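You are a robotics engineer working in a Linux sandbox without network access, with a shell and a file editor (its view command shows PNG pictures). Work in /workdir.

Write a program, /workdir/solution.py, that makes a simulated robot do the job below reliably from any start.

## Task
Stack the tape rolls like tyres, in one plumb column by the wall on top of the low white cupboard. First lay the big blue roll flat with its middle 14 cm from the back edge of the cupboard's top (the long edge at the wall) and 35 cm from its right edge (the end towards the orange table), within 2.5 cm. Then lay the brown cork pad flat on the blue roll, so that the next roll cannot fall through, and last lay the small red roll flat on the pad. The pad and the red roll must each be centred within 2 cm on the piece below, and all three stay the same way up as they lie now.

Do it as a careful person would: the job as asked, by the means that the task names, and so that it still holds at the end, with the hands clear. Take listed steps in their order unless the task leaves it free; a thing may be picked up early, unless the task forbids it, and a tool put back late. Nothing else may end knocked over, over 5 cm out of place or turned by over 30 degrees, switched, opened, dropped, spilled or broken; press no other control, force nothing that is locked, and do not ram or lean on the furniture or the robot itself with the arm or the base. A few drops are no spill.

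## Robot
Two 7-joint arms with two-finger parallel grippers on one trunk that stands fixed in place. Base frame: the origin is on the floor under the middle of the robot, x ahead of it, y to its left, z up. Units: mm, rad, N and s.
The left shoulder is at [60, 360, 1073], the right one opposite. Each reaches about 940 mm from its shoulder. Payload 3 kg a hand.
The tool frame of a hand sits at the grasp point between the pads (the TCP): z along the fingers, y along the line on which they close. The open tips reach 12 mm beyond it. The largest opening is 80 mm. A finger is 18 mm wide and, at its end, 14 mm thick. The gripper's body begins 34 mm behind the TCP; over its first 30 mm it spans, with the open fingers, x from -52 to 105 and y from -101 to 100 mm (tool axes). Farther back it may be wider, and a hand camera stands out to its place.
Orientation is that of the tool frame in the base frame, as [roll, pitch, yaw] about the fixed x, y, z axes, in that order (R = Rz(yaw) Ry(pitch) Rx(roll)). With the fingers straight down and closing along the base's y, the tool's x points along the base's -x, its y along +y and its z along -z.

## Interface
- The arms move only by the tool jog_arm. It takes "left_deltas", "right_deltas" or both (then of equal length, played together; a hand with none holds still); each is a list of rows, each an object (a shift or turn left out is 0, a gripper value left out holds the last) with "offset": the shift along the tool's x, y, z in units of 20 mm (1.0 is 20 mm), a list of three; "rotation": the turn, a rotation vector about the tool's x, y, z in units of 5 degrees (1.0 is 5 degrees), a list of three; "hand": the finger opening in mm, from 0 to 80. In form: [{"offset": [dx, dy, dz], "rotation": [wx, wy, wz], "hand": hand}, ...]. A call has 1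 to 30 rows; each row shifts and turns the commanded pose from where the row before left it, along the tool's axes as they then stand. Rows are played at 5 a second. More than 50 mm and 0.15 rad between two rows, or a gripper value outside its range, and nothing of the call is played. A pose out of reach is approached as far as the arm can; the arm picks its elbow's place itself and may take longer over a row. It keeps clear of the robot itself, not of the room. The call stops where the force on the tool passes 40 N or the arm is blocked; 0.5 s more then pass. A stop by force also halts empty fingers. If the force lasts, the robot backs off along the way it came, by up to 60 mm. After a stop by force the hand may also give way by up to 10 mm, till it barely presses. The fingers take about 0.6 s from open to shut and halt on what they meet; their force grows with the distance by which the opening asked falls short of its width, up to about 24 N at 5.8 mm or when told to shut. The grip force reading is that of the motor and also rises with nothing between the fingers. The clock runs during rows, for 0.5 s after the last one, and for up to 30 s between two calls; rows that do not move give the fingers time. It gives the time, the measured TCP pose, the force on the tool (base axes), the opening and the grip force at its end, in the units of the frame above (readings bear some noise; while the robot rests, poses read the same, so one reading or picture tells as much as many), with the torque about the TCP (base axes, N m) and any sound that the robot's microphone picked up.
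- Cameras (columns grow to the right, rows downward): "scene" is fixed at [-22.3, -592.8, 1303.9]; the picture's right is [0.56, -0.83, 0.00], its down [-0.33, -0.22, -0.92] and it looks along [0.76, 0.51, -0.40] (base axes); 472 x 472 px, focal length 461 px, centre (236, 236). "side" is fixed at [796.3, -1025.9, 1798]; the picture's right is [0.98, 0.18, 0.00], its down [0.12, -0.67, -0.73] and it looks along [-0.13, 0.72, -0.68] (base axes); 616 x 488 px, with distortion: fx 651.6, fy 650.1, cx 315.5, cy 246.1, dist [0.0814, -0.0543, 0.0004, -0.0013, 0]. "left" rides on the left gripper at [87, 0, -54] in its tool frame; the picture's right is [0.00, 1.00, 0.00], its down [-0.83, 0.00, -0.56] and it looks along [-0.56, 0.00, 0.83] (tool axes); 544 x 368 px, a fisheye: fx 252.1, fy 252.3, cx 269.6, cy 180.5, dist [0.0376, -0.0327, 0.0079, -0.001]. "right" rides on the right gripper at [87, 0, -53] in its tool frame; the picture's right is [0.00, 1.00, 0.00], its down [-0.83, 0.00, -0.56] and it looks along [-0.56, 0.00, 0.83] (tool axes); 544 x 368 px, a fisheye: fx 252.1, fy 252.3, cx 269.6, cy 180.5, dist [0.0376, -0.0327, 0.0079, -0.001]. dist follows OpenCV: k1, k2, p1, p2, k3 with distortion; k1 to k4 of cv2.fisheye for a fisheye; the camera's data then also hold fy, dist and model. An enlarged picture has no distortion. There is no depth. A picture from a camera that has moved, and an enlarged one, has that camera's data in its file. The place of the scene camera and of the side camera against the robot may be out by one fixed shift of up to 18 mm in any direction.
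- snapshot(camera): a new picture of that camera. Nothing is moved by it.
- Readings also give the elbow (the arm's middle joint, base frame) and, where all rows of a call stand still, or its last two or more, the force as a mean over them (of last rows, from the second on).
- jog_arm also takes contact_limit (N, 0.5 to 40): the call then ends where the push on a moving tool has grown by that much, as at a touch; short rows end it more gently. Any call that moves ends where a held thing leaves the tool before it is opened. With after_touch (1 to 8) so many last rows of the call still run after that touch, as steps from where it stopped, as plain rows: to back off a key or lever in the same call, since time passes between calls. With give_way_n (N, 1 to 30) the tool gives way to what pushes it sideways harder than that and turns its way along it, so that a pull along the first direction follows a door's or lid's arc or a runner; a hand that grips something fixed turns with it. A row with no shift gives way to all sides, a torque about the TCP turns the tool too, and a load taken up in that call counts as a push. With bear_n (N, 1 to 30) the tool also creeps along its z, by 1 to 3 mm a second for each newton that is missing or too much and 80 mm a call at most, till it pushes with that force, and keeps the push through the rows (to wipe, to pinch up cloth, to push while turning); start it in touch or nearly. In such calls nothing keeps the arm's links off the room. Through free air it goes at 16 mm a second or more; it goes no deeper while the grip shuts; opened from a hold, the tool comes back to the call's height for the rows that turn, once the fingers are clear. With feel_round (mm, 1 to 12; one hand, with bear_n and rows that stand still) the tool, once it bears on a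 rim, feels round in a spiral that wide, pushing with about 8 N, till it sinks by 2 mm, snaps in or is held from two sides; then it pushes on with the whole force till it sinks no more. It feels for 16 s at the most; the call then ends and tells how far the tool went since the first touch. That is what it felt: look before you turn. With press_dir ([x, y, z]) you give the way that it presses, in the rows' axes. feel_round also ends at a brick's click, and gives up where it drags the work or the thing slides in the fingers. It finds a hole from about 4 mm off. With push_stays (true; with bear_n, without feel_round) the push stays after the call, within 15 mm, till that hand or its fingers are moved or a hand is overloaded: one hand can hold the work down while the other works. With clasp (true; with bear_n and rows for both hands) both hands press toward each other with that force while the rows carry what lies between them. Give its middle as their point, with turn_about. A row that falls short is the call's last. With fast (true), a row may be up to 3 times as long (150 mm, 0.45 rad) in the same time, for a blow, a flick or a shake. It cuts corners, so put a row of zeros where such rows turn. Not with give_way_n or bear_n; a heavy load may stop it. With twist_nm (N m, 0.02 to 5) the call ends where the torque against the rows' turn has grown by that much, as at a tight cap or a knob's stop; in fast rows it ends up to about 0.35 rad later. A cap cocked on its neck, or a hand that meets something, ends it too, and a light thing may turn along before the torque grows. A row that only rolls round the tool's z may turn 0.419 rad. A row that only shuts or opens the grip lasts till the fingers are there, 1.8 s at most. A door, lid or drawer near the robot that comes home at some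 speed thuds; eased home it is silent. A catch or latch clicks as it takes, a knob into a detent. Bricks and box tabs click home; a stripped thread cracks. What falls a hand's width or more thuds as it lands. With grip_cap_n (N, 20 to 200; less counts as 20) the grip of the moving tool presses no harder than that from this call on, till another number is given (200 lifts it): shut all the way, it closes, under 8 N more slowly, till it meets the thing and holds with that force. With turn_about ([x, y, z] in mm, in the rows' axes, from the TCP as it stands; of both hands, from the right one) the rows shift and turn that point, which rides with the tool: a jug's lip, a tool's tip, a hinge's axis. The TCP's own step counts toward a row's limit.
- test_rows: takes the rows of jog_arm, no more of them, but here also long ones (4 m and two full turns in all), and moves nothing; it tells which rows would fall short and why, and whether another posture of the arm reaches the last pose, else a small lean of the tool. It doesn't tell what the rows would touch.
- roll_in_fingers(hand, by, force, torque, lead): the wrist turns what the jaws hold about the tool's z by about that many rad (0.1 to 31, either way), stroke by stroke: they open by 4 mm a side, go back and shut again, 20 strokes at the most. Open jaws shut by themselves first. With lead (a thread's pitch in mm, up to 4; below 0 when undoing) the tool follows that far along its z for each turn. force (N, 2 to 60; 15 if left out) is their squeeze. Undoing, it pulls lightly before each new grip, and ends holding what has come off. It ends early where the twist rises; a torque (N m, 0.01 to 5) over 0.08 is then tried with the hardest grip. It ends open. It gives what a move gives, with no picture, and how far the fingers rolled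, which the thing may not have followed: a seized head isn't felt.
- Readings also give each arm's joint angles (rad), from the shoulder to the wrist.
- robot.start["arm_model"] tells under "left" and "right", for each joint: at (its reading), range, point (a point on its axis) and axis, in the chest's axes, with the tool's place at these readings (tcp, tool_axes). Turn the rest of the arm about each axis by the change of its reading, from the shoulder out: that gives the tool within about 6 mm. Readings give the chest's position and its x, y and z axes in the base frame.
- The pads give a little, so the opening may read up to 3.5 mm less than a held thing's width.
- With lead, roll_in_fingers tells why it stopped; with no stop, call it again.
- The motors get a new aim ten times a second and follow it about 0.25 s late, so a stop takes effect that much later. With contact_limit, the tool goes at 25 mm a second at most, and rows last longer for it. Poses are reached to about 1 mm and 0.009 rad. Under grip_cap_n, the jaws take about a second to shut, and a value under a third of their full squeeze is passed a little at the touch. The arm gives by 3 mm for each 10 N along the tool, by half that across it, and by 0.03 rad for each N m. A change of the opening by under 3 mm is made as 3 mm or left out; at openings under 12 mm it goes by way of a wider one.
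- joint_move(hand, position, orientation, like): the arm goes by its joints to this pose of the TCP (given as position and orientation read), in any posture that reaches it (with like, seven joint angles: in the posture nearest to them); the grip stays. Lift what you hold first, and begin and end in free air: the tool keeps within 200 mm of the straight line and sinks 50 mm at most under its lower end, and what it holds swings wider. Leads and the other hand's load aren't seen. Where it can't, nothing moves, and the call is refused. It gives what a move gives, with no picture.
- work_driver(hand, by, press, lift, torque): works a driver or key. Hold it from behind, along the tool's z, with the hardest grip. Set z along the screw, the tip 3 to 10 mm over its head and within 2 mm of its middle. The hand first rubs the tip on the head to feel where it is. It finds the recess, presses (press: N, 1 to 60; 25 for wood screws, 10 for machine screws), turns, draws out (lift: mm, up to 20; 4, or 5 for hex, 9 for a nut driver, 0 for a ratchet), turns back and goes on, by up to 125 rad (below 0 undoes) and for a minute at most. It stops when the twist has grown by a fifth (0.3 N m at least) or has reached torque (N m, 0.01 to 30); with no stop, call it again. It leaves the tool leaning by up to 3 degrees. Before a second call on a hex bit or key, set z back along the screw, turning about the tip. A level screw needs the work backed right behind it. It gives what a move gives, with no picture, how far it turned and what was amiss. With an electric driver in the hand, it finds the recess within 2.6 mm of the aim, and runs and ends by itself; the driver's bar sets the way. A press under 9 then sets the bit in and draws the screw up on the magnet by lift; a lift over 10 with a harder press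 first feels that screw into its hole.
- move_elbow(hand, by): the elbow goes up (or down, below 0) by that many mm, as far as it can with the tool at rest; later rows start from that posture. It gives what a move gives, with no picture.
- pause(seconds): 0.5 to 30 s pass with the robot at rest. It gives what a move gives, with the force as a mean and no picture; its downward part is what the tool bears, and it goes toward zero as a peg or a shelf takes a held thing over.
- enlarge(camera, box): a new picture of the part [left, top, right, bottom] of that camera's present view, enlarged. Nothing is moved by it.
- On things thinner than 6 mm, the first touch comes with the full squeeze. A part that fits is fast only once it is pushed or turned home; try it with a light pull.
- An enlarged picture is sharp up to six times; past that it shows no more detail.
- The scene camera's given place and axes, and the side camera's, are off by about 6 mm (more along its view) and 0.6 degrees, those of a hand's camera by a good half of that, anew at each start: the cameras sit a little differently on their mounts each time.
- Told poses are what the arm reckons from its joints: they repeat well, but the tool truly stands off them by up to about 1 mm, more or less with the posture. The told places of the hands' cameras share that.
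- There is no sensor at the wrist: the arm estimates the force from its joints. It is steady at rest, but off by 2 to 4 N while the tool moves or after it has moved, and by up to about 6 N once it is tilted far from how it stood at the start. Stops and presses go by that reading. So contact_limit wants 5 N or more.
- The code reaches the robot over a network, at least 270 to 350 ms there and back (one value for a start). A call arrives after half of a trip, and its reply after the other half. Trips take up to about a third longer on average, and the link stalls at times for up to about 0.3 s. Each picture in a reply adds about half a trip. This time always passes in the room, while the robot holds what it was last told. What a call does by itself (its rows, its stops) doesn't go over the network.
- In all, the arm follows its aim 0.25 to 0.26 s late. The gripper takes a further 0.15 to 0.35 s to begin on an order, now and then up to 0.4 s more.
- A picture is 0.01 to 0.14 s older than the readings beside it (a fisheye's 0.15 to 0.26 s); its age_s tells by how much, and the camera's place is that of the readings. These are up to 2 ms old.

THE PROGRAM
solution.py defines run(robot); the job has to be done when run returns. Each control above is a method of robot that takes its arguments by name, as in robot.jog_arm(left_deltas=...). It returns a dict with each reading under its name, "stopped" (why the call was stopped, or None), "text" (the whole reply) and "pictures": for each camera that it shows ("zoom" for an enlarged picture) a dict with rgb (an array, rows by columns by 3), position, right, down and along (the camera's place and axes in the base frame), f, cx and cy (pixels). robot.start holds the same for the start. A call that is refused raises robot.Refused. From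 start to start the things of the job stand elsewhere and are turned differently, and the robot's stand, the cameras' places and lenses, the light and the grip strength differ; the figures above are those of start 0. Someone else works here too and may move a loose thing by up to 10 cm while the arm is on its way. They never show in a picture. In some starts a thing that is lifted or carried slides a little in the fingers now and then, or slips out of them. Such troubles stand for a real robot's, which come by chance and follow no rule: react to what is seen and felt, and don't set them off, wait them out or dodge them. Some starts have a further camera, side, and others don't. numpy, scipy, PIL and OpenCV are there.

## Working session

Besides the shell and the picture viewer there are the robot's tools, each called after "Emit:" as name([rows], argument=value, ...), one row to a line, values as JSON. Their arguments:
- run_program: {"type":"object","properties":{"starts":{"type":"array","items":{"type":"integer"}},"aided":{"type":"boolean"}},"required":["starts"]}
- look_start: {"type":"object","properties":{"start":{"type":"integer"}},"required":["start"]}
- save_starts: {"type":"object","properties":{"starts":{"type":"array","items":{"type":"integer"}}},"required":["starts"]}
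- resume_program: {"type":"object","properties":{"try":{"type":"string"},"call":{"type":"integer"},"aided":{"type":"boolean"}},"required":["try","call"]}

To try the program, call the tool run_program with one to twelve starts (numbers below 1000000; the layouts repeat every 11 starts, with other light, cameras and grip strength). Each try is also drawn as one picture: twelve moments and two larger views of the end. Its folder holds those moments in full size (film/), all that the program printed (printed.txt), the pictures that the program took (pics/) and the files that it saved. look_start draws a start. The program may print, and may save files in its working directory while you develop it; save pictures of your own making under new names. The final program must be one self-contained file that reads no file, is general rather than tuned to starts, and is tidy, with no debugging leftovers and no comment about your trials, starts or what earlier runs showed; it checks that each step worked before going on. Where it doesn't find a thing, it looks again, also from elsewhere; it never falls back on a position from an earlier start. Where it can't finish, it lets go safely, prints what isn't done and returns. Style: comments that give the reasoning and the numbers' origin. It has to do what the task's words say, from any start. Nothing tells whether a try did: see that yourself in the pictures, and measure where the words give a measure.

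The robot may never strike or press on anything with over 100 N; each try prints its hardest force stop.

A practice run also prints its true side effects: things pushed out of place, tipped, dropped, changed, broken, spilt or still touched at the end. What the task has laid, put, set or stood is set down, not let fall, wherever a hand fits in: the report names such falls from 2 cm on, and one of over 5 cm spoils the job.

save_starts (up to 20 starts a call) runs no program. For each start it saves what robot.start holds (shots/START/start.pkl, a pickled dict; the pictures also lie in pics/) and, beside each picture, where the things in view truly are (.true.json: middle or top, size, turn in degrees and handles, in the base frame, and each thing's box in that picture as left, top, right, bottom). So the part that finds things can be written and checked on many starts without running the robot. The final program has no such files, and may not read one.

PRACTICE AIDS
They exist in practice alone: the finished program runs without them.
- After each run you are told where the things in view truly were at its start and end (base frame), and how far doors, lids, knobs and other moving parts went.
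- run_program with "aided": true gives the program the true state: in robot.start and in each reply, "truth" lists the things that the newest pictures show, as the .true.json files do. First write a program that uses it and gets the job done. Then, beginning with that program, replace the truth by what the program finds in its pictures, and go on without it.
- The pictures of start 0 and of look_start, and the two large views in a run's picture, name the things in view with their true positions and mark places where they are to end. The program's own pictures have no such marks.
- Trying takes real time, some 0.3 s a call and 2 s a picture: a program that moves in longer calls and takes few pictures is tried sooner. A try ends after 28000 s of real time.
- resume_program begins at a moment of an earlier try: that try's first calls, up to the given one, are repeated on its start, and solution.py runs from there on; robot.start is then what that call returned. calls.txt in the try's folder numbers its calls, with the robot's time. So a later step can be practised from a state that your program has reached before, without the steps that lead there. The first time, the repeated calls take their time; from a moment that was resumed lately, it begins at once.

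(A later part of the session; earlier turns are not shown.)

Emit:
run_program(starts=[3001,3002,3003,3004,3005,3006,3007,3008,3009,3010,3011,3012])

```text
start 3001: the program ran to its end; ended at 143 s after 80 calls; force stops 0; side effects: none; picture: runs/025_start3001/film.png
truly, at the start (base frame, mm): masking tape middle [483.0, -464.0, 812.0], turned 89.0 degrees; cupboard top top [498.0, -110.0, 800.0], turned -90.0 degrees; cork pad middle [422.0, -317.0, 809.0], turned -108.0 degrees; insulating tape middle [408.0, -114.0, 809.0], turned -170.0 degrees; top left parts cabinet drawer middle [601.0, -694.0, 1008.0], slid to 0.0 (shut 0.0, open 125.0); second left parts cabinet drawer middle [601.0, -694.0, 935.0], slid to 0.0 (shut 0.0, open 125.0); rubber stamp middle [598.0, -430.0, 839.0], turned -90.0 degrees; third left parts cabinet drawer middle [601.0, -694.0, 862.0], slid to 0.0 (shut 0.0, open 125.0); top second parts cabinet drawer middle [601.0, -792.0, 1008.0], slid to 0.0 (shut 0.0, open 125.0); square plywood template middle [425.0, 23.0, 802.0], turned -97.0 degrees; blue paper square middle [410.0, -740.0, 760.0], its own corners [[333.0, -648.0, 760.0], [318.0, -817.0, 761.0], [487.0, -832.0, 761.0], [502.0, -663.0, 760.0]], 100% lying open; second second parts cabinet drawer middle [601.0, -792.0, 935.0], slid to 0.0 (shut 0.0, open 125.0); bottom left parts cabinet drawer middle [601.0, -694.0, 789.0], slid to 0.0 (shut 0.0, open 125.0); third second parts cabinet drawer middle [601.0, -792.0, 862.0], slid to 0.0 (shut 0.0, open 125.0); chequered paper square middle [205.0, -745.0, 760.0], its own corners [[114.0, -666.0, 761.0], [126.0, -836.0, 760.0], [296.0, -824.0, 760.0], [284.0, -654.0, 760.0]], 100% lying open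; bottom second parts cabinet drawer middle [601.0, -792.0, 789.0], slid to 0.0 (shut 0.0, open 125.0)
truly, at the end (base frame, mm): masking tape middle [563.0, -162.0, 812.0], turned 90.0 degrees; cupboard top top [498.0, -110.0, 800.0], turned -90.0 degrees; cork pad middle [564.0, -162.0, 834.0], turned -153.0 degrees; insulating tape middle [565.0, -161.0, 852.0], turned -170.0 degrees; rubber stamp middle [598.0, -430.0, 839.0], turned -90.0 degrees; top left parts cabinet drawer middle [601.0, -694.0, 1008.0], slid to 0.0 (shut 0.0, open 125.0); second left parts cabinet drawer middle [601.0, -694.0, 935.0], slid to 0.0 (shut 0.0, open 125.0)
truly, parts that move: top left parts cabinet drawer slides from 0 (shut) to 125 (open) mm: 0 at the start, 0 to 0 on the way, 0 at the end; second left parts cabinet drawer slides from 0 (shut) to 125 (open) mm: 0 at the start, 0 to 0 on the way, 0 at the end; third left parts cabinet drawer slides from 0 (shut) to 125 (open) mm: 0 at the start, 0 to 0 on the way, 0 at the end; top second parts cabinet drawer slides from 0 (shut) to 125 (open) mm: 0 at the start, 0 to 0 on the way, 0 at the end; second second parts cabinet drawer slides from 0 (shut) to 125 (open) mm: 0 at the start, 0 to 0 on the way, 0 at the end; bottom left parts cabinet drawer slides from 0 (shut) to 125 (open) mm: 0 at the start, 0 to 0 on the way, 0 at the end; third second parts cabinet drawer slides from 0 (shut) to 125 (open) mm: 0 at the start, 0 to 0 on the way, 0 at the end; bottom second parts cabinet drawer slides from 0 (shut) to 125 (open) mm: 0 at the start, 0 to 0 on the way, 0 at the end
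Done: the blue roll, the cork pad and the red roll stand in one column.

start 3002: the program ran to its end; ended at 148 s after 80 calls; force stops 0; side effects: none; picture: runs/025_start3002/film.png
truly, at the start (base frame, mm): masking tape middle [444.0, -246.0, 812.0], turned -20.0 degrees; cupboard top top [448.0, -60.0, 800.0], turned -90.0 degrees; cork pad middle [322.0, -240.0, 809.0], turned 95.0 degrees; insulating tape middle [372.0, -107.0, 809.0], turned -17.0 degrees; top left parts cabinet drawer middle [551.0, -644.0, 1008.0], slid to 0.0 (shut 0.0, open 125.0); second left parts cabinet drawer middle [551.0, -644.0, 935.0], slid to 0.0 (shut 0.0, open 125.0); rubber stamp middle [548.0, -380.0, 839.0], turned -90.0 degrees; third left parts cabinet drawer middle [551.0, -644.0, 862.0], slid to 0.0 (shut 0.0, open 125.0); square plywood template middle [375.0, 111.0, 802.0], turned -97.0 degrees; top second parts cabinet drawer middle [551.0, -741.0, 1008.0], slid to 0.0 (shut 0.0, open 125.0); second second parts cabinet drawer middle [551.0, -741.0, 935.0], slid to 0.0 (shut 0.0, open 125.0); bottom left parts cabinet drawer middle [551.0, -644.0, 789.0], slid to 0.0 (shut 0.0, open 125.0); third second parts cabinet drawer middle [551.0, -741.0, 862.0], slid to 0.0 (shut 0.0, open 125.0); blue paper square middle [360.0, -690.0, 760.0], its own corners [[283.0, -598.0, 760.0], [268.0, -767.0, 761.0], [437.0, -782.0, 761.0], [452.0, -613.0, 760.0]], 100% lying open; bottom second parts cabinet drawer middle [551.0, -741.0, 789.0], slid to 0.0 (shut 0.0, open 125.0); top third parts cabinet drawer middle [551.0, -838.0, 1008.0], slid to 0.0 (shut 0.0, open 125.0)
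truly, at the end (base frame, mm): masking tape middle [513.0, -108.0, 812.0], turned -19.0 degrees; cupboard top top [448.0, -60.0, 800.0], turned -90.0 degrees; cork pad middle [513.0, -110.0, 834.0], turned 95.0 degrees; insulating tape middle [513.0, -108.0, 852.0], turned -17.0 degrees; rubber stamp middle [548.0, -380.0, 839.0], turned -90.0 degrees; top left parts cabinet drawer middle [551.0, -644.0, 1008.0], slid to 0.0 (shut 0.0, open 125.0); second left parts cabinet drawer middle [551.0, -644.0, 935.0], slid to 0.0 (shut 0.0, open 125.0)
truly, parts that move: top left parts cabinet drawer slides from 0 (shut) to 125 (open) mm: 0 at the start, 0 to 0 on the way, 0 at the end; second left parts cabinet drawer slides from 0 (shut) to 125 (open) mm: 0 at the start, 0 to 0 on the way, 0 at the end; third left parts cabinet drawer slides from 0 (shut) to 125 (open) mm: 0 at the start, 0 to 0 on the way, 0 at the end; top second parts cabinet drawer slides from 0 (shut) to 125 (open) mm: 0 at the start, 0 to 0 on the way, 0 at the end; second second parts cabinet drawer slides from 0 (shut) to 125 (open) mm: 0 at the start, 0 to 0 on the way, 0 at the end; bottom left parts cabinet drawer slides from 0 (shut) to 125 (open) mm: 0 at the start, 0 to 0 on the way, 0 at the end; third second parts cabinet drawer slides from 0 (shut) to 125 (open) mm: 0 at the start, 0 to 0 on the way, 0 at the end; bottom second parts cabinet drawer slides from 0 (shut) to 125 (open) mm: 0 at the start, 0 to 0 on the way, 0 at the end
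Done: the blue roll, the cork pad and the red roll stand in one column.

start 3003: the program ran to its end; ended at 138 s after 77 calls; force stops 0; side effects: none; picture: runs/025_start3003/film.png
truly, at the start (base frame, mm): masking tape middle [651.0, -256.0, 812.0], turned 92.0 degrees; cupboard top top [748.0, -60.0, 800.0], turned -90.0 degrees; cork pad middle [679.0, -129.0, 809.0], turned 161.0 degrees; insulating tape middle [634.0, 15.0, 809.0], turned -59.0 degrees; square plywood template middle [675.0, 164.0, 802.0], turned -97.0 degrees
truly, at the end (base frame, mm): masking tape middle [809.0, -105.0, 812.0], turned 90.0 degrees; cupboard top top [748.0, -60.0, 800.0], turned -90.0 degrees; cork pad middle [809.0, -106.0, 834.0], turned 161.0 degrees; insulating tape middle [810.0, -105.0, 852.0], turned -59.0 degrees; rubber stamp middle [848.0, -380.0, 839.0], turned -90.0 degrees; top left parts cabinet drawer middle [851.0, -644.0, 1008.0], slid to 0.0 (shut 0.0, open 125.0); second left parts cabinet drawer middle [851.0, -644.0, 935.0], slid to 0.0 (shut 0.0, open 125.0)
truly, parts that move: top left parts cabinet drawer slides from 0 (shut) to 125 (open) mm: 0 at the start, 0 to 0 on the way, 0 at the end; second left parts cabinet drawer slides from 0 (shut) to 125 (open) mm: 0 at the start, 0 to 0 on the way, 0 at the end; third left parts cabinet drawer slides from 0 (shut) to 125 (open) mm: 0 at the start, 0 to 0 on the way, 0 at the end; bottom left parts cabinet drawer slides from 0 (shut) to 125 (open) mm: 0 at the start, 0 to 0 on the way, 0 at the end; right cupboard door turns from 0 (shut) to 108 (open) degrees: 0 at the start, 0 to 0 on the way, 0 at the end; left cupboard door turns from 0 (shut) to 108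 (open) degrees: 0 at the start, 0 to 0 on the way, 0 at the end
Done: the blue roll, the cork pad and the red roll stand in one column.

start 3004: the program ran to its end; ended at 145 s after 80 calls; force stops 0; side effects: none; picture: runs/025_start3004/film.png
truly, at the start (base frame, mm): masking tape middle [334.0, -367.0, 812.0], turned -16.0 degrees; cupboard top top [448.0, -60.0, 800.0], turned -90.0 degrees; cork pad middle [352.0, -86.0, 809.0], turned 95.0 degrees; insulating tape middle [449.0, -238.0, 809.0], turned 153.0 degrees; rubber stamp middle [548.0, -380.0, 839.0], turned -90.0 degrees; top left parts cabinet drawer middle [551.0, -644.0, 1008.0], slid to 0.0 (shut 0.0, open 125.0); second left parts cabinet drawer middle [551.0, -644.0, 935.0], slid to 0.0 (shut 0.0, open 125.0); third left parts cabinet drawer middle [551.0, -644.0, 862.0], slid to 0.0 (shut 0.0, open 125.0); square plywood template middle [375.0, 84.0, 802.0], turned -97.0 degrees; top second parts cabinet drawer middle [551.0, -741.0, 1008.0], slid to 0.0 (shut 0.0, open 125.0); bottom left parts cabinet drawer middle [551.0, -644.0, 789.0], slid to 0.0 (shut 0.0, open 125.0); second second parts cabinet drawer middle [551.0, -741.0, 935.0], slid to 0.0 (shut 0.0, open 125.0); blue paper square middle [360.0, -690.0, 760.0], its own corners [[283.0, -598.0, 760.0], [268.0, -767.0, 761.0], [437.0, -782.0, 761.0], [452.0, -613.0, 760.0]], 100% lying open; third second parts cabinet drawer middle [551.0, -741.0, 862.0], slid to 0.0 (shut 0.0, open 125.0); bottom second parts cabinet drawer middle [551.0, -741.0, 789.0], slid to 0.0 (shut 0.0, open 125.0)
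truly, at the end (base frame, mm): masking tape middle [505.0, -110.0, 812.0], turned -38.0 degrees; cupboard top top [448.0, -60.0, 800.0], turned -90.0 degrees; cork pad middle [504.0, -110.0, 834.0], turned 96.0 degrees; insulating tape middle [505.0, -110.0, 852.0], turned 153.0 degrees; rubber stamp middle [548.0, -380.0, 839.0], turned -90.0 degrees; top left parts cabinet drawer middle [551.0, -644.0, 1008.0], slid to 0.0 (shut 0.0, open 125.0); second left parts cabinet drawer middle [551.0, -644.0, 935.0], slid to 0.0 (shut 0.0, open 125.0)
truly, parts that move: top left parts cabinet drawer slides from 0 (shut) to 125 (open) mm: 0 at the start, 0 to 0 on the way, 0 at the end; second left parts cabinet drawer slides from 0 (shut) to 125 (open) mm: 0 at the start, 0 to 0 on the way, 0 at the end; third left parts cabinet drawer slides from 0 (shut) to 125 (open) mm: 0 at the start, 0 to 0 on the way, 0 at the end; top second parts cabinet drawer slides from 0 (shut) to 125 (open) mm: 0 at the start, 0 to 0 on the way, 0 at the end; bottom left parts cabinet drawer slides from 0 (shut) to 125 (open) mm: 0 at the start, 0 to 0 on the way, 0 at the end; second second parts cabinet drawer slides from 0 (shut) to 125 (open) mm: 0 at the start, 0 to 0 on the way, 0 at the end; third second parts cabinet drawer slides from 0 (shut) to 125 (open) mm: 0 at the start, 0 to 0 on the way, 0 at the end; bottom second parts cabinet drawer slides from 0 (shut) to 125 (open) mm: 0 at the start, 0 to 0 on the way, 0 at the end
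Done: the blue roll, the cork pad and the red roll stand in one column.

start 3005: the program ran to its end; ended at 156 s after 89 calls; force stops 0; side effects: none; picture: runs/025_start3005/film.png
truly, at the start (base frame, mm): masking tape middle [516.0, -364.0, 812.0], turned 176.0 degrees; cupboard top top [648.0, -60.0, 800.0], turned -90.0 degrees; cork pad middle [582.0, -68.0, 809.0], turned 178.0 degrees; insulating tape middle [664.0, -261.0, 809.0], turned -3.0 degrees; square plywood template middle [575.0, 96.0, 802.0], turned -97.0 degrees; rubber stamp middle [748.0, -380.0, 839.0], turned -90.0 degrees; chequered paper square middle [355.0, -695.0, 760.0], its own corners [[264.0, -616.0, 761.0], [276.0, -786.0, 760.0], [446.0, -774.0, 760.0], [434.0, -604.0, 760.0]], 100% lying open; top left parts cabinet drawer middle [751.0, -644.0, 1008.0], slid to 0.0 (shut 0.0, open 125.0); blue paper square middle [560.0, -690.0, 760.0], its own corners [[483.0, -598.0, 760.0], [468.0, -767.0, 761.0], [637.0, -782.0, 761.0], [652.0, -613.0, 760.0]], 100% lying open
truly, at the end (base frame, mm): masking tape middle [704.0, -111.0, 812.0], turned 175.0 degrees; cupboard top top [648.0, -60.0, 800.0], turned -90.0 degrees; cork pad middle [704.0, -111.0, 834.0], turned 178.0 degrees; insulating tape middle [704.0, -112.0, 852.0], turned -3.0 degrees; rubber stamp middle [748.0, -380.0, 839.0], turned -90.0 degrees; top left parts cabinet drawer middle [751.0, -644.0, 1008.0], slid to 0.0 (shut 0.0, open 125.0); second left parts cabinet drawer middle [751.0, -644.0, 935.0], slid to 0.0 (shut 0.0, open 125.0)
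truly, parts that move: top left parts cabinet drawer slides from 0 (shut) to 125 (open) mm: 0 at the start, 0 to 0 on the way, 0 at the end; second left parts cabinet drawer slides from 0 (shut) to 125 (open) mm: 0 at the start, 0 to 0 on the way, 0 at the end; third left parts cabinet drawer slides from 0 (shut) to 125 (open) mm: 0 at the start, 0 to 0 on the way, 0 at the end; bottom left parts cabinet drawer slides from 0 (shut) to 125 (open) mm: 0 at the start, 0 to 0 on the way, 0 at the end; third second parts cabinet drawer slides from 0 (shut) to 125 (open) mm: 0 at the start, 0 to 0 on the way, 0 at the end; bottom second parts cabinet drawer slides from 0 (shut) to 125 (open) mm: 0 at the start, 0 to 0 on the way, 0 at the end; second second parts cabinet drawer slides from 0 (shut) to 125 (open) mm: 0 at the start, 0 to 0 on the way, 0 at the end; top second parts cabinet drawer slides from 0 (shut) to 125 (open) mm: 0 at the start, 0 to 0 on the way, 0 at the end
Done: the blue roll, the cork pad and the red roll stand in one column.

start 3006: the program ran to its end; ended at 137 s after 80 calls; force stops 0; side effects: none; picture: runs/025_start3006/film.png
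truly, at the start (base frame, mm): masking tape middle [368.0, -418.0, 812.0], turned -90.0 degrees; cupboard top top [448.0, -60.0, 800.0], turned -90.0 degrees; cork pad middle [415.0, -289.0, 809.0], turned 24.0 degrees; insulating tape middle [330.0, -171.0, 809.0], turned 127.0 degrees; top left parts cabinet drawer middle [551.0, -644.0, 1008.0], slid to 0.0 (shut 0.0, open 125.0); second left parts cabinet drawer middle [551.0, -644.0, 935.0], slid to 0.0 (shut 0.0, open 125.0); top second parts cabinet drawer middle [551.0, -741.0, 1008.0], slid to 0.0 (shut 0.0, open 125.0); square plywood template middle [375.0, 57.0, 802.0], turned -97.0 degrees; second second parts cabinet drawer middle [551.0, -741.0, 935.0], slid to 0.0 (shut 0.0, open 125.0); third left parts cabinet drawer middle [551.0, -644.0, 862.0], slid to 0.0 (shut 0.0, open 125.0); top third parts cabinet drawer middle [551.0, -838.0, 1008.0], slid to 0.0 (shut 0.0, open 125.0); third second parts cabinet drawer middle [551.0, -741.0, 862.0], slid to 0.0 (shut 0.0, open 125.0); rubber stamp middle [548.0, -380.0, 839.0], turned -90.0 degrees; blue paper square middle [360.0, -690.0, 760.0], its own corners [[283.0, -598.0, 760.0], [268.0, -767.0, 761.0], [437.0, -782.0, 761.0], [452.0, -613.0, 760.0]], 100% lying open; bottom left parts cabinet drawer middle [551.0, -644.0, 789.0], slid to 0.0 (shut 0.0, open 125.0); second third parts cabinet drawer middle [551.0, -838.0, 935.0], slid to 0.0 (shut 0.0, open 125.0)
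truly, at the end (base frame, mm): masking tape middle [512.0, -112.0, 812.0], turned -113.0 degrees; cupboard top top [448.0, -60.0, 800.0], turned -90.0 degrees; cork pad middle [512.0, -112.0, 834.0], turned 24.0 degrees; insulating tape middle [513.0, -112.0, 852.0], turned 126.0 degrees; rubber stamp middle [548.0, -380.0, 839.0], turned -90.0 degrees; top left parts cabinet drawer middle [551.0, -644.0, 1008.0], slid to 0.0 (shut 0.0, open 125.0); second left parts cabinet drawer middle [551.0, -644.0, 935.0], slid to 0.0 (shut 0.0, open 125.0)
truly, parts that move: top left parts cabinet drawer slides from 0 (shut) to 125 (open) mm: 0 at the start, 0 to 0 on the way, 0 at the end; second left parts cabinet drawer slides from 0 (shut) to 125 (open) mm: 0 at the start, 0 to 0 on the way, 0 at the end; top second parts cabinet drawer slides from 0 (shut) to 125 (open) mm: 0 at the start, 0 to 0 on the way, 0 at the end; second second parts cabinet drawer slides from 0 (shut) to 125 (open) mm: 0 at the start, 0 to 0 on the way, 0 at the end; third left parts cabinet drawer slides from 0 (shut) to 125 (open) mm: 0 at the start, 0 to 0 on the way, 0 at the end; top third parts cabinet drawer slides from 0 (shut) to 125 (open) mm: 0 at the start, 0 to 0 on the way, 0 at the end; third second parts cabinet drawer slides from 0 (shut) to 125 (open) mm: 0 at the start, 0 to 0 on the way, 0 at the end; bottom left parts cabinet drawer slides from 0 (shut) to 125 (open) mm: 0 at the start, 0 to 0 on the way, 0 at the end
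Done: the blue roll, the cork pad and the red roll stand in one column.

start 3007: the program ran to its end; ended at 144 s after 80 calls; force stops 0; side effects: none; picture: runs/025_start3007/film.png
truly, at the start (base frame, mm): masking tape middle [375.0, -392.0, 812.0], turned -4.0 degrees; cupboard top top [448.0, -110.0, 800.0], turned -90.0 degrees; cork pad middle [389.0, -257.0, 809.0], turned -76.0 degrees; insulating tape middle [362.0, -94.0, 809.0], turned -54.0 degrees; top left parts cabinet drawer middle [551.0, -694.0, 1008.0], slid to 0.0 (shut 0.0, open 125.0); second left parts cabinet drawer middle [551.0, -694.0, 935.0], slid to 0.0 (shut 0.0, open 125.0); top second parts cabinet drawer middle [551.0, -792.0, 1008.0], slid to 0.0 (shut 0.0, open 125.0); third left parts cabinet drawer middle [551.0, -694.0, 862.0], slid to 0.0 (shut 0.0, open 125.0); second second parts cabinet drawer middle [551.0, -792.0, 935.0], slid to 0.0 (shut 0.0, open 125.0); rubber stamp middle [548.0, -430.0, 839.0], turned -90.0 degrees; square plywood template middle [375.0, 72.0, 802.0], turned -97.0 degrees; third second parts cabinet drawer middle [551.0, -792.0, 862.0], slid to 0.0 (shut 0.0, open 125.0); bottom left parts cabinet drawer middle [551.0, -694.0, 789.0], slid to 0.0 (shut 0.0, open 125.0); blue paper square middle [360.0, -740.0, 760.0], its own corners [[283.0, -648.0, 760.0], [268.0, -817.0, 761.0], [437.0, -832.0, 761.0], [452.0, -663.0, 760.0]], 100% lying open; top third parts cabinet drawer middle [551.0, -889.0, 1008.0], slid to 0.0 (shut 0.0, open 125.0); second third parts cabinet drawer middle [551.0, -889.0, 935.0], slid to 0.0 (shut 0.0, open 125.0)
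truly, at the end (base frame, mm): masking tape middle [508.0, -157.0, 812.0], turned -5.0 degrees; cupboard top top [448.0, -110.0, 800.0], turned -90.0 degrees; cork pad middle [507.0, -156.0, 834.0], turned -99.0 degrees; insulating tape middle [508.0, -156.0, 852.0], turned -55.0 degrees; rubber stamp middle [548.0, -430.0, 839.0], turned -90.0 degrees; top left parts cabinet drawer middle [551.0, -694.0, 1008.0], slid to 0.0 (shut 0.0, open 125.0); second left parts cabinet drawer middle [551.0, -694.0, 935.0], slid to 0.0 (shut 0.0, open 125.0)
truly, parts that move: top left parts cabinet drawer slides from 0 (shut) to 125 (open) mm: 0 at the start, 0 to 0 on the way, 0 at the end; second left parts cabinet drawer slides from 0 (shut) to 125 (open) mm: 0 at the start, 0 to 0 on the way, 0 at the end; top second parts cabinet drawer slides from 0 (shut) to 125 (open) mm: 0 at the start, 0 to 0 on the way, 0 at the end; third left parts cabinet drawer slides from 0 (shut) to 125 (open) mm: 0 at the start, 0 to 0 on the way, 0 at the end; second second parts cabinet drawer slides from 0 (shut) to 125 (open) mm: 0 at the start, 0 to 0 on the way, 0 at the end; third second parts cabinet drawer slides from 0 (shut) to 125 (open) mm: 0 at the start, 0 to 0 on the way, 0 at the end; bottom left parts cabinet drawer slides from 0 (shut) to 125 (open) mm: 0 at the start, 0 to 0 on the way, 0 at the end; top third parts cabinet drawer slides from 0 (shut) to 125 (open) mm: 0 at the start, 0 to 0 on the way, 0 at the end
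Done: the blue roll, the cork pad and the red roll stand in one column.

start 3008: the program ran to its end; ended at 142 s after 81 calls; force stops 0; side effects: none; picture: runs/025_start3008/film.png
truly, at the start (base frame, mm): masking tape middle [514.0, -139.0, 812.0], turned 1.0 degrees; cupboard top top [448.0, -60.0, 800.0], turned -90.0 degrees; cork pad middle [345.0, -64.0, 809.0], turned -114.0 degrees; insulating tape middle [450.0, 71.0, 809.0], turned 97.0 degrees; rubber stamp middle [548.0, -380.0, 839.0], turned -90.0 degrees; square plywood template middle [343.0, 235.0, 802.0], turned -97.0 degrees; top left parts cabinet drawer middle [551.0, -644.0, 1008.0], slid to 0.0 (shut 0.0, open 125.0); second left parts cabinet drawer middle [551.0, -644.0, 935.0], slid to 0.0 (shut 0.0, open 125.0); third left parts cabinet drawer middle [551.0, -644.0, 862.0], slid to 0.0 (shut 0.0, open 125.0)
truly, at the end (base frame, mm): masking tape middle [509.0, -109.0, 812.0], turned 0.0 degrees; cupboard top top [448.0, -60.0, 800.0], turned -90.0 degrees; cork pad middle [508.0, -110.0, 834.0], turned -137.0 degrees; insulating tape middle [508.0, -108.0, 852.0], turned 97.0 degrees; rubber stamp middle [548.0, -380.0, 839.0], turned -90.0 degrees; top left parts cabinet drawer middle [551.0, -644.0, 1008.0], slid to 0.0 (shut 0.0, open 125.0); second left parts cabinet drawer middle [551.0, -644.0, 935.0], slid to 0.0 (shut 0.0, open 125.0)
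truly, parts that move: top left parts cabinet drawer slides from 0 (shut) to 125 (open) mm: 0 at the start, 0 to 0 on the way, 0 at the end; second left parts cabinet drawer slides from 0 (shut) to 125 (open) mm: 0 at the start, 0 to 0 on the way, 0 at the end; third left parts cabinet drawer slides from 0 (shut) to 125 (open) mm: 0 at the start, 0 to 0 on the way, 0 at the end; right cupboard door turns from 0 (shut) to 108 (open) degrees: 0 at the start, 0 to 0 on the way, 0 at the end; left cupboard door turns from 0 (shut) to 108 (open) degrees: 0 at the start, 0 to 0 on the way, 0 at the end
Done: the blue roll, the cork pad and the red roll stand in one column.

start 3009: the program ran to its end; ended at 143 s after 80 calls; force stops 0; side effects: none; picture: runs/025_start3009/film.png
truly, at the start (base frame, mm): masking tape middle [400.0, -342.0, 812.0], turned 90.0 degrees; cupboard top top [498.0, -60.0, 800.0], turned -90.0 degrees; cork pad middle [436.0, -167.0, 809.0], turned 118.0 degrees; insulating tape middle [360.0, -55.0, 809.0], turned -72.0 degrees; top left parts cabinet drawer middle [601.0, -644.0, 1008.0], slid to 0.0 (shut 0.0, open 125.0); second left parts cabinet drawer middle [601.0, -644.0, 935.0], slid to 0.0 (shut 0.0, open 125.0); square plywood template middle [425.0, 174.0, 802.0], turned -97.0 degrees; top second parts cabinet drawer middle [601.0, -741.0, 1008.0], slid to 0.0 (shut 0.0, open 125.0); third left parts cabinet drawer middle [601.0, -644.0, 862.0], slid to 0.0 (shut 0.0, open 125.0); rubber stamp middle [598.0, -380.0, 839.0], turned -90.0 degrees; second second parts cabinet drawer middle [601.0, -741.0, 935.0], slid to 0.0 (shut 0.0, open 125.0); bottom left parts cabinet drawer middle [601.0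, -644.0, 789.0], slid to 0.0 (shut 0.0, open 125.0); third second parts cabinet drawer middle [601.0, -741.0, 862.0], slid to 0.0 (shut 0.0, open 125.0); top third parts cabinet drawer middle [601.0, -838.0, 1008.0], slid to 0.0 (shut 0.0, open 125.0); blue paper square middle [410.0, -690.0, 760.0], its own corners [[333.0, -598.0, 760.0], [318.0, -767.0, 761.0], [487.0, -782.0, 761.0], [502.0, -613.0, 760.0]], 100% lying open; second third parts cabinet drawer middle [601.0, -838.0, 935.0], slid to 0.0 (shut 0.0, open 125.0)
truly, at the end (base frame, mm): masking tape middle [559.0, -112.0, 812.0], turned 89.0 degrees; cupboard top top [498.0, -60.0, 800.0], turned -90.0 degrees; cork pad middle [559.0, -112.0, 834.0], turned 141.0 degrees; insulating tape middle [559.0, -112.0, 852.0], turned -73.0 degrees; rubber stamp middle [598.0, -380.0, 839.0], turned -90.0 degrees; top left parts cabinet drawer middle [601.0, -644.0, 1008.0], slid to 0.0 (shut 0.0, open 125.0); second left parts cabinet drawer middle [601.0, -644.0, 935.0], slid to 0.0 (shut 0.0, open 125.0)
truly, parts that move: top left parts cabinet drawer slides from 0 (shut) to 125 (open) mm: 0 at the start, 0 to 0 on the way, 0 at the end; second left parts cabinet drawer slides from 0 (shut) to 125 (open) mm: 0 at the start, 0 to 0 on the way, 0 at the end; top second parts cabinet drawer slides from 0 (shut) to 125 (open) mm: 0 at the start, 0 to 0 on the way, 0 at the end; third left parts cabinet drawer slides from 0 (shut) to 125 (open) mm: 0 at the start, 0 to 0 on the way, 0 at the end; second second parts cabinet drawer slides from 0 (shut) to 125 (open) mm: 0 at the start, 0 to 0 on the way, 0 at the end; bottom left parts cabinet drawer slides from 0 (shut) to 125 (open) mm: 0 at the start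, 0 to 0 on the way, 0 at the end; third second parts cabinet drawer slides from 0 (shut) to 125 (open) mm: 0 at the start, 0 to 0 on the way, 0 at the end; top third parts cabinet drawer slides from 0 (shut) to 125 (open) mm: 0 at the start, 0 to 0 on the way, 0 at the end
Done: the blue roll, the cork pad and the red roll stand in one column.

start 3010: the program ran to its end; ended at 148 s after 81 calls; force stops 0; side effects: none; picture: runs/025_start3010/film.png
truly, at the start (base frame, mm): masking tape middle [477.0, -228.0, 812.0], turned -8.0 degrees; cupboard top top [448.0, -110.0, 800.0], turned -90.0 degrees; cork pad middle [370.0, -54.0, 809.0], turned 92.0 degrees; insulating tape middle [357.0, 44.0, 809.0], turned -21.0 degrees; rubber stamp middle [548.0, -430.0, 839.0], turned -90.0 degrees; square plywood template middle [342.0, 185.0, 802.0], turned -97.0 degrees; top left parts cabinet drawer middle [551.0, -695.0, 1008.0], slid to 0.0 (shut 0.0, open 125.0); second left parts cabinet drawer middle [551.0, -695.0, 935.0], slid to 0.0 (shut 0.0, open 125.0); third left parts cabinet drawer middle [551.0, -695.0, 862.0], slid to 0.0 (shut 0.0, open 125.0); bottom left parts cabinet drawer middle [551.0, -695.0, 789.0], slid to 0.0 (shut 0.0, open 125.0)
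truly, at the end (base frame, mm): masking tape middle [510.0, -159.0, 812.0], turned -6.0 degrees; cupboard top top [448.0, -110.0, 800.0], turned -90.0 degrees; cork pad middle [509.0, -158.0, 834.0], turned 91.0 degrees; insulating tape middle [510.0, -157.0, 852.0], turned -44.0 degrees; rubber stamp middle [548.0, -430.0, 839.0], turned -90.0 degrees; top left parts cabinet drawer middle [551.0, -695.0, 1008.0], slid to 0.0 (shut 0.0, open 125.0); second left parts cabinet drawer middle [551.0, -695.0, 935.0], slid to 0.0 (shut 0.0, open 125.0)
truly, parts that move: top left parts cabinet drawer slides from 0 (shut) to 125 (open) mm: 0 at the start, 0 to 0 on the way, 0 at the end; second left parts cabinet drawer slides from 0 (shut) to 125 (open) mm: 0 at the start, 0 to 0 on the way, 0 at the end; third left parts cabinet drawer slides from 0 (shut) to 125 (open) mm: 0 at the start, 0 to 0 on the way, 0 at the end; bottom left parts cabinet drawer slides from 0 (shut) to 125 (open) mm: 0 at the start, 0 to 0 on the way, 0 at the end; left cupboard door turns from 0 (shut) to 108 (open) degrees: 0 at the start, 0 to 0 on the way, 0 at the end
Done: the blue roll, the cork pad and the red roll stand in one column.

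start 3011: the program ran to its end; ended at 140 s after 83 calls; force stops 0; side effects: none; picture: runs/025_start3011/film.png
truly, at the start (base frame, mm): masking tape middle [346.0, -351.0, 812.0], turned -88.0 degrees; cupboard top top [448.0, -60.0, 800.0], turned -90.0 degrees; cork pad middle [519.0, -239.0, 809.0], turned -76.0 degrees; insulating tape middle [328.0, -148.0, 809.0], turned -131.0 degrees; top left parts cabinet drawer middle [551.0, -644.0, 1008.0], slid to 0.0 (shut 0.0, open 125.0); second left parts cabinet drawer middle [551.0, -644.0, 935.0], slid to 0.0 (shut 0.0, open 125.0); rubber stamp middle [548.0, -380.0, 839.0], turned -90.0 degrees; third left parts cabinet drawer middle [551.0, -644.0, 862.0], slid to 0.0 (shut 0.0, open 125.0); top second parts cabinet drawer middle [551.0, -741.0, 1008.0], slid to 0.0 (shut 0.0, open 125.0); second second parts cabinet drawer middle [551.0, -741.0, 935.0], slid to 0.0 (shut 0.0, open 125.0); bottom left parts cabinet drawer middle [551.0, -644.0, 789.0], slid to 0.0 (shut 0.0, open 125.0); square plywood template middle [375.0, 130.0, 802.0], turned -97.0 degrees; third second parts cabinet drawer middle [551.0, -741.0, 862.0], slid to 0.0 (shut 0.0, open 125.0); blue paper square middle [360.0, -690.0, 760.0], its own corners [[283.0, -598.0, 760.0], [268.0, -767.0, 761.0], [437.0, -782.0, 761.0], [452.0, -613.0, 760.0]], 100% lying open; bottom second parts cabinet drawer middle [551.0, -741.0, 789.0], slid to 0.0 (shut 0.0, open 125.0); top third parts cabinet drawer middle [551.0, -838.0, 1008.0], slid to 0.0 (shut 0.0, open 125.0)
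truly, at the end (base frame, mm): masking tape middle [511.0, -109.0, 812.0], turned -64.0 degrees; cupboard top top [448.0, -60.0, 800.0], turned -90.0 degrees; cork pad middle [512.0, -109.0, 834.0], turned -30.0 degrees; insulating tape middle [513.0, -109.0, 852.0], turned -130.0 degrees; rubber stamp middle [548.0, -380.0, 839.0], turned -90.0 degrees; top left parts cabinet drawer middle [551.0, -644.0, 1008.0], slid to 0.0 (shut 0.0, open 125.0); second left parts cabinet drawer middle [551.0, -644.0, 935.0], slid to 0.0 (shut 0.0, open 125.0)
truly, parts that move: top left parts cabinet drawer slides from 0 (shut) to 125 (open) mm: 0 at the start, 0 to 0 on the way, 0 at the end; second left parts cabinet drawer slides from 0 (shut) to 125 (open) mm: 0 at the start, 0 to 0 on the way, 0 at the end; third left parts cabinet drawer slides from 0 (shut) to 125 (open) mm: 0 at the start, 0 to 0 on the way, 0 at the end; top second parts cabinet drawer slides from 0 (shut) to 125 (open) mm: 0 at the start, 0 to 0 on the way, 0 at the end; second second parts cabinet drawer slides from 0 (shut) to 125 (open) mm: 0 at the start, 0 to 0 on the way, 0 at the end; bottom left parts cabinet drawer slides from 0 (shut) to 125 (open) mm: 0 at the start, 0 to 0 on the way, 0 at the end; third second parts cabinet drawer slides from 0 (shut) to 125 (open) mm: 0 at the start, 0 to 0 on the way, 0 at the end; bottom second parts cabinet drawer slides from 0 (shut) to 125 (open) mm: 0 at the start, 0 to 0 on the way, 0 at the end
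Done: the blue roll, the cork pad and the red roll stand in one column.

start 3012: the program ran to its end; ended at 148 s after 83 calls; force stops 0; side effects: none; picture: runs/025_start3012/film.png
truly, at the start (base frame, mm): masking tape middle [483.0, -464.0, 812.0], turned 89.0 degrees; cupboard top top [498.0, -110.0, 800.0], turned -90.0 degrees; cork pad middle [422.0, -317.0, 809.0], turned -108.0 degrees; insulating tape middle [408.0, -114.0, 809.0], turned -170.0 degrees; top left parts cabinet drawer middle [601.0, -695.0, 1008.0], slid to 0.0 (shut 0.0, open 125.0); second left parts cabinet drawer middle [601.0, -695.0, 935.0], slid to 0.0 (shut 0.0, open 125.0); square plywood template middle [425.0, 23.0, 802.0], turned -97.0 degrees; third left parts cabinet drawer middle [601.0, -695.0, 862.0], slid to 0.0 (shut 0.0, open 125.0); rubber stamp middle [598.0, -430.0, 839.0], turned -90.0 degrees; top second parts cabinet drawer middle [601.0, -792.0, 1008.0], slid to 0.0 (shut 0.0, open 125.0); second second parts cabinet drawer middle [601.0, -792.0, 935.0], slid to 0.0 (shut 0.0, open 125.0); blue paper square middle [410.0, -740.0, 760.0], its own corners [[333.0, -648.0, 760.0], [318.0, -817.0, 761.0], [487.0, -832.0, 761.0], [502.0, -663.0, 760.0]], 100% lying open; bottom left parts cabinet drawer middle [601.0, -695.0, 789.0], slid to 0.0 (shut 0.0, open 125.0); third second parts cabinet drawer middle [601.0, -792.0, 862.0], slid to 0.0 (shut 0.0, open 125.0); top third parts cabinet drawer middle [601.0, -889.0, 1008.0], slid to 0.0 (shut 0.0, open 125.0); chequered paper square middle [205.0, -745.0, 760.0], its own corners [[114.0, -666.0, 761.0], [126.0, -836.0, 760.0], [296.0, -824.0, 760.0], [284.0, -654.0, 760.0]],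 100% lying open
truly, at the end (base frame, mm): masking tape middle [553.0, -160.0, 812.0], turned 90.0 degrees; cupboard top top [498.0, -110.0, 800.0], turned -90.0 degrees; cork pad middle [552.0, -160.0, 834.0], turned -108.0 degrees; insulating tape middle [553.0, -159.0, 852.0], turned -170.0 degrees; rubber stamp middle [598.0, -430.0, 839.0], turned -90.0 degrees; top left parts cabinet drawer middle [601.0, -695.0, 1008.0], slid to 0.0 (shut 0.0, open 125.0); second left parts cabinet drawer middle [601.0, -695.0, 935.0], slid to 0.0 (shut 0.0, open 125.0)
truly, parts that move: top left parts cabinet drawer slides from 0 (shut) to 125 (open) mm: 0 at the start, 0 to 0 on the way, 0 at the end; second left parts cabinet drawer slides from 0 (shut) to 125 (open) mm: 0 at the start, 0 to 0 on the way, 0 at the end; third left parts cabinet drawer slides from 0 (shut) to 125 (open) mm: 0 at the start, 0 to 0 on the way, 0 at the end; top second parts cabinet drawer slides from 0 (shut) to 125 (open) mm: 0 at the start, 0 to 0 on the way, 0 at the end; second second parts cabinet drawer slides from 0 (shut) to 125 (open) mm: 0 at the start, 0 to 0 on the way, 0 at the end; bottom left parts cabinet drawer slides from 0 (shut) to 125 (open) mm: 0 at the start, 0 to 0 on the way, 0 at the end; third second parts cabinet drawer slides from 0 (shut) to 125 (open) mm: 0 at the start, 0 to 0 on the way, 0 at the end; top third parts cabinet drawer slides from 0 (shut) to 125 (open) mm: 0 at the start, 0 to 0 on the way, 0 at the end
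Done: the blue roll, the cork pad and the red roll stand in one column.
```

```bash
cd /workdir; python3 dev/timeline.py runs/025_start3005 | cut -c1-100; md5sum solution.py runs/025_start3005/solution.py
```

```text
### runs/025_start3005
   005 blue [ 512. -366.  812.] cork [580. -69. 804.] red  [ 670. -262.  794.]
   007 blue [ 513. -367.  810.] cork [579. -70. 806.] red  [ 675. -270.  789.]
   011 blue [ 513. -366.  813.] cork [579. -69. 811.] red  [ 664. -268.  802.]
   015 blue [ 513. -366.  815.] cork [579. -69. 808.] red  [ 663. -262.  805.]
   020 low [ 513. -413.  852.]
   024 low [ 607. -409.  851.]
   027 low [ 613. -409.  852.]
   034 low [ 613. -409.  816.]
   037 low [ 584. -240.  837.]
   039 low [ 703. -159.  853.]
   050 blue [ 700. -112.  813.] cork [579. -69. 811.] red  [ 665. -268.  800.]
   054 blue [ 700. -112.  811.] cork [579. -70. 810.] red  [ 663. -262.  805.]
   058 low [579. -69. 844.]
   064 low [582. -68. 817.]
   066 low [582. -68. 859.]
   069 low [ 700. -113.  858.]
   078 blue [ 701. -113.  810.] cork [ 701. -113.  833.] red  [ 665. -268.  800.]
   082 blue [ 701. -112.  810.] cork [ 703. -111.  830.] red  [ 663. -262.  804.]
   086 low [ 661. -263.  845.]
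   089 low [ 664. -261.  846.]
   095 low [ 664. -262.  817.]
   098 low [ 667. -249.  837.]
   100 low [ 702. -113.  875.]
   108 blue [ 701. -112.  809.] cork [ 704. -113.  828.] red  [ 703. -114.  849.]
   112 blue [ 701. -112.  810.] cork [ 703. -111.  828.] red  [ 701. -113.  852.]
d3fd3e2b3602b0ede161af7cc5a0ddad  solution.py
d3fd3e2b3602b0ede161af7cc5a0ddad  runs/025_start3005/solution.py
```

View /workdir/runs/025_start3005/film.png

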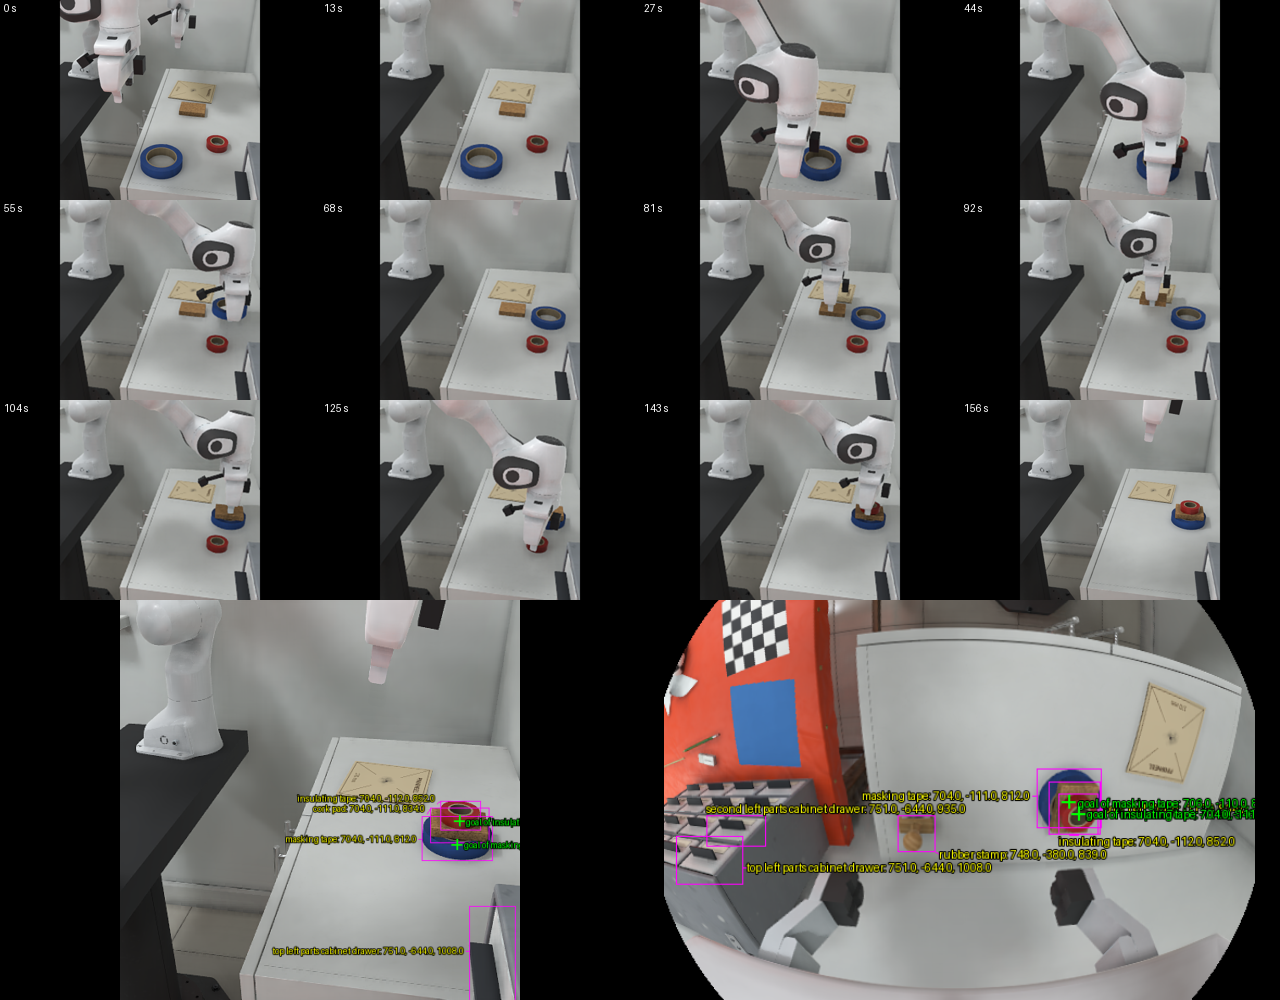

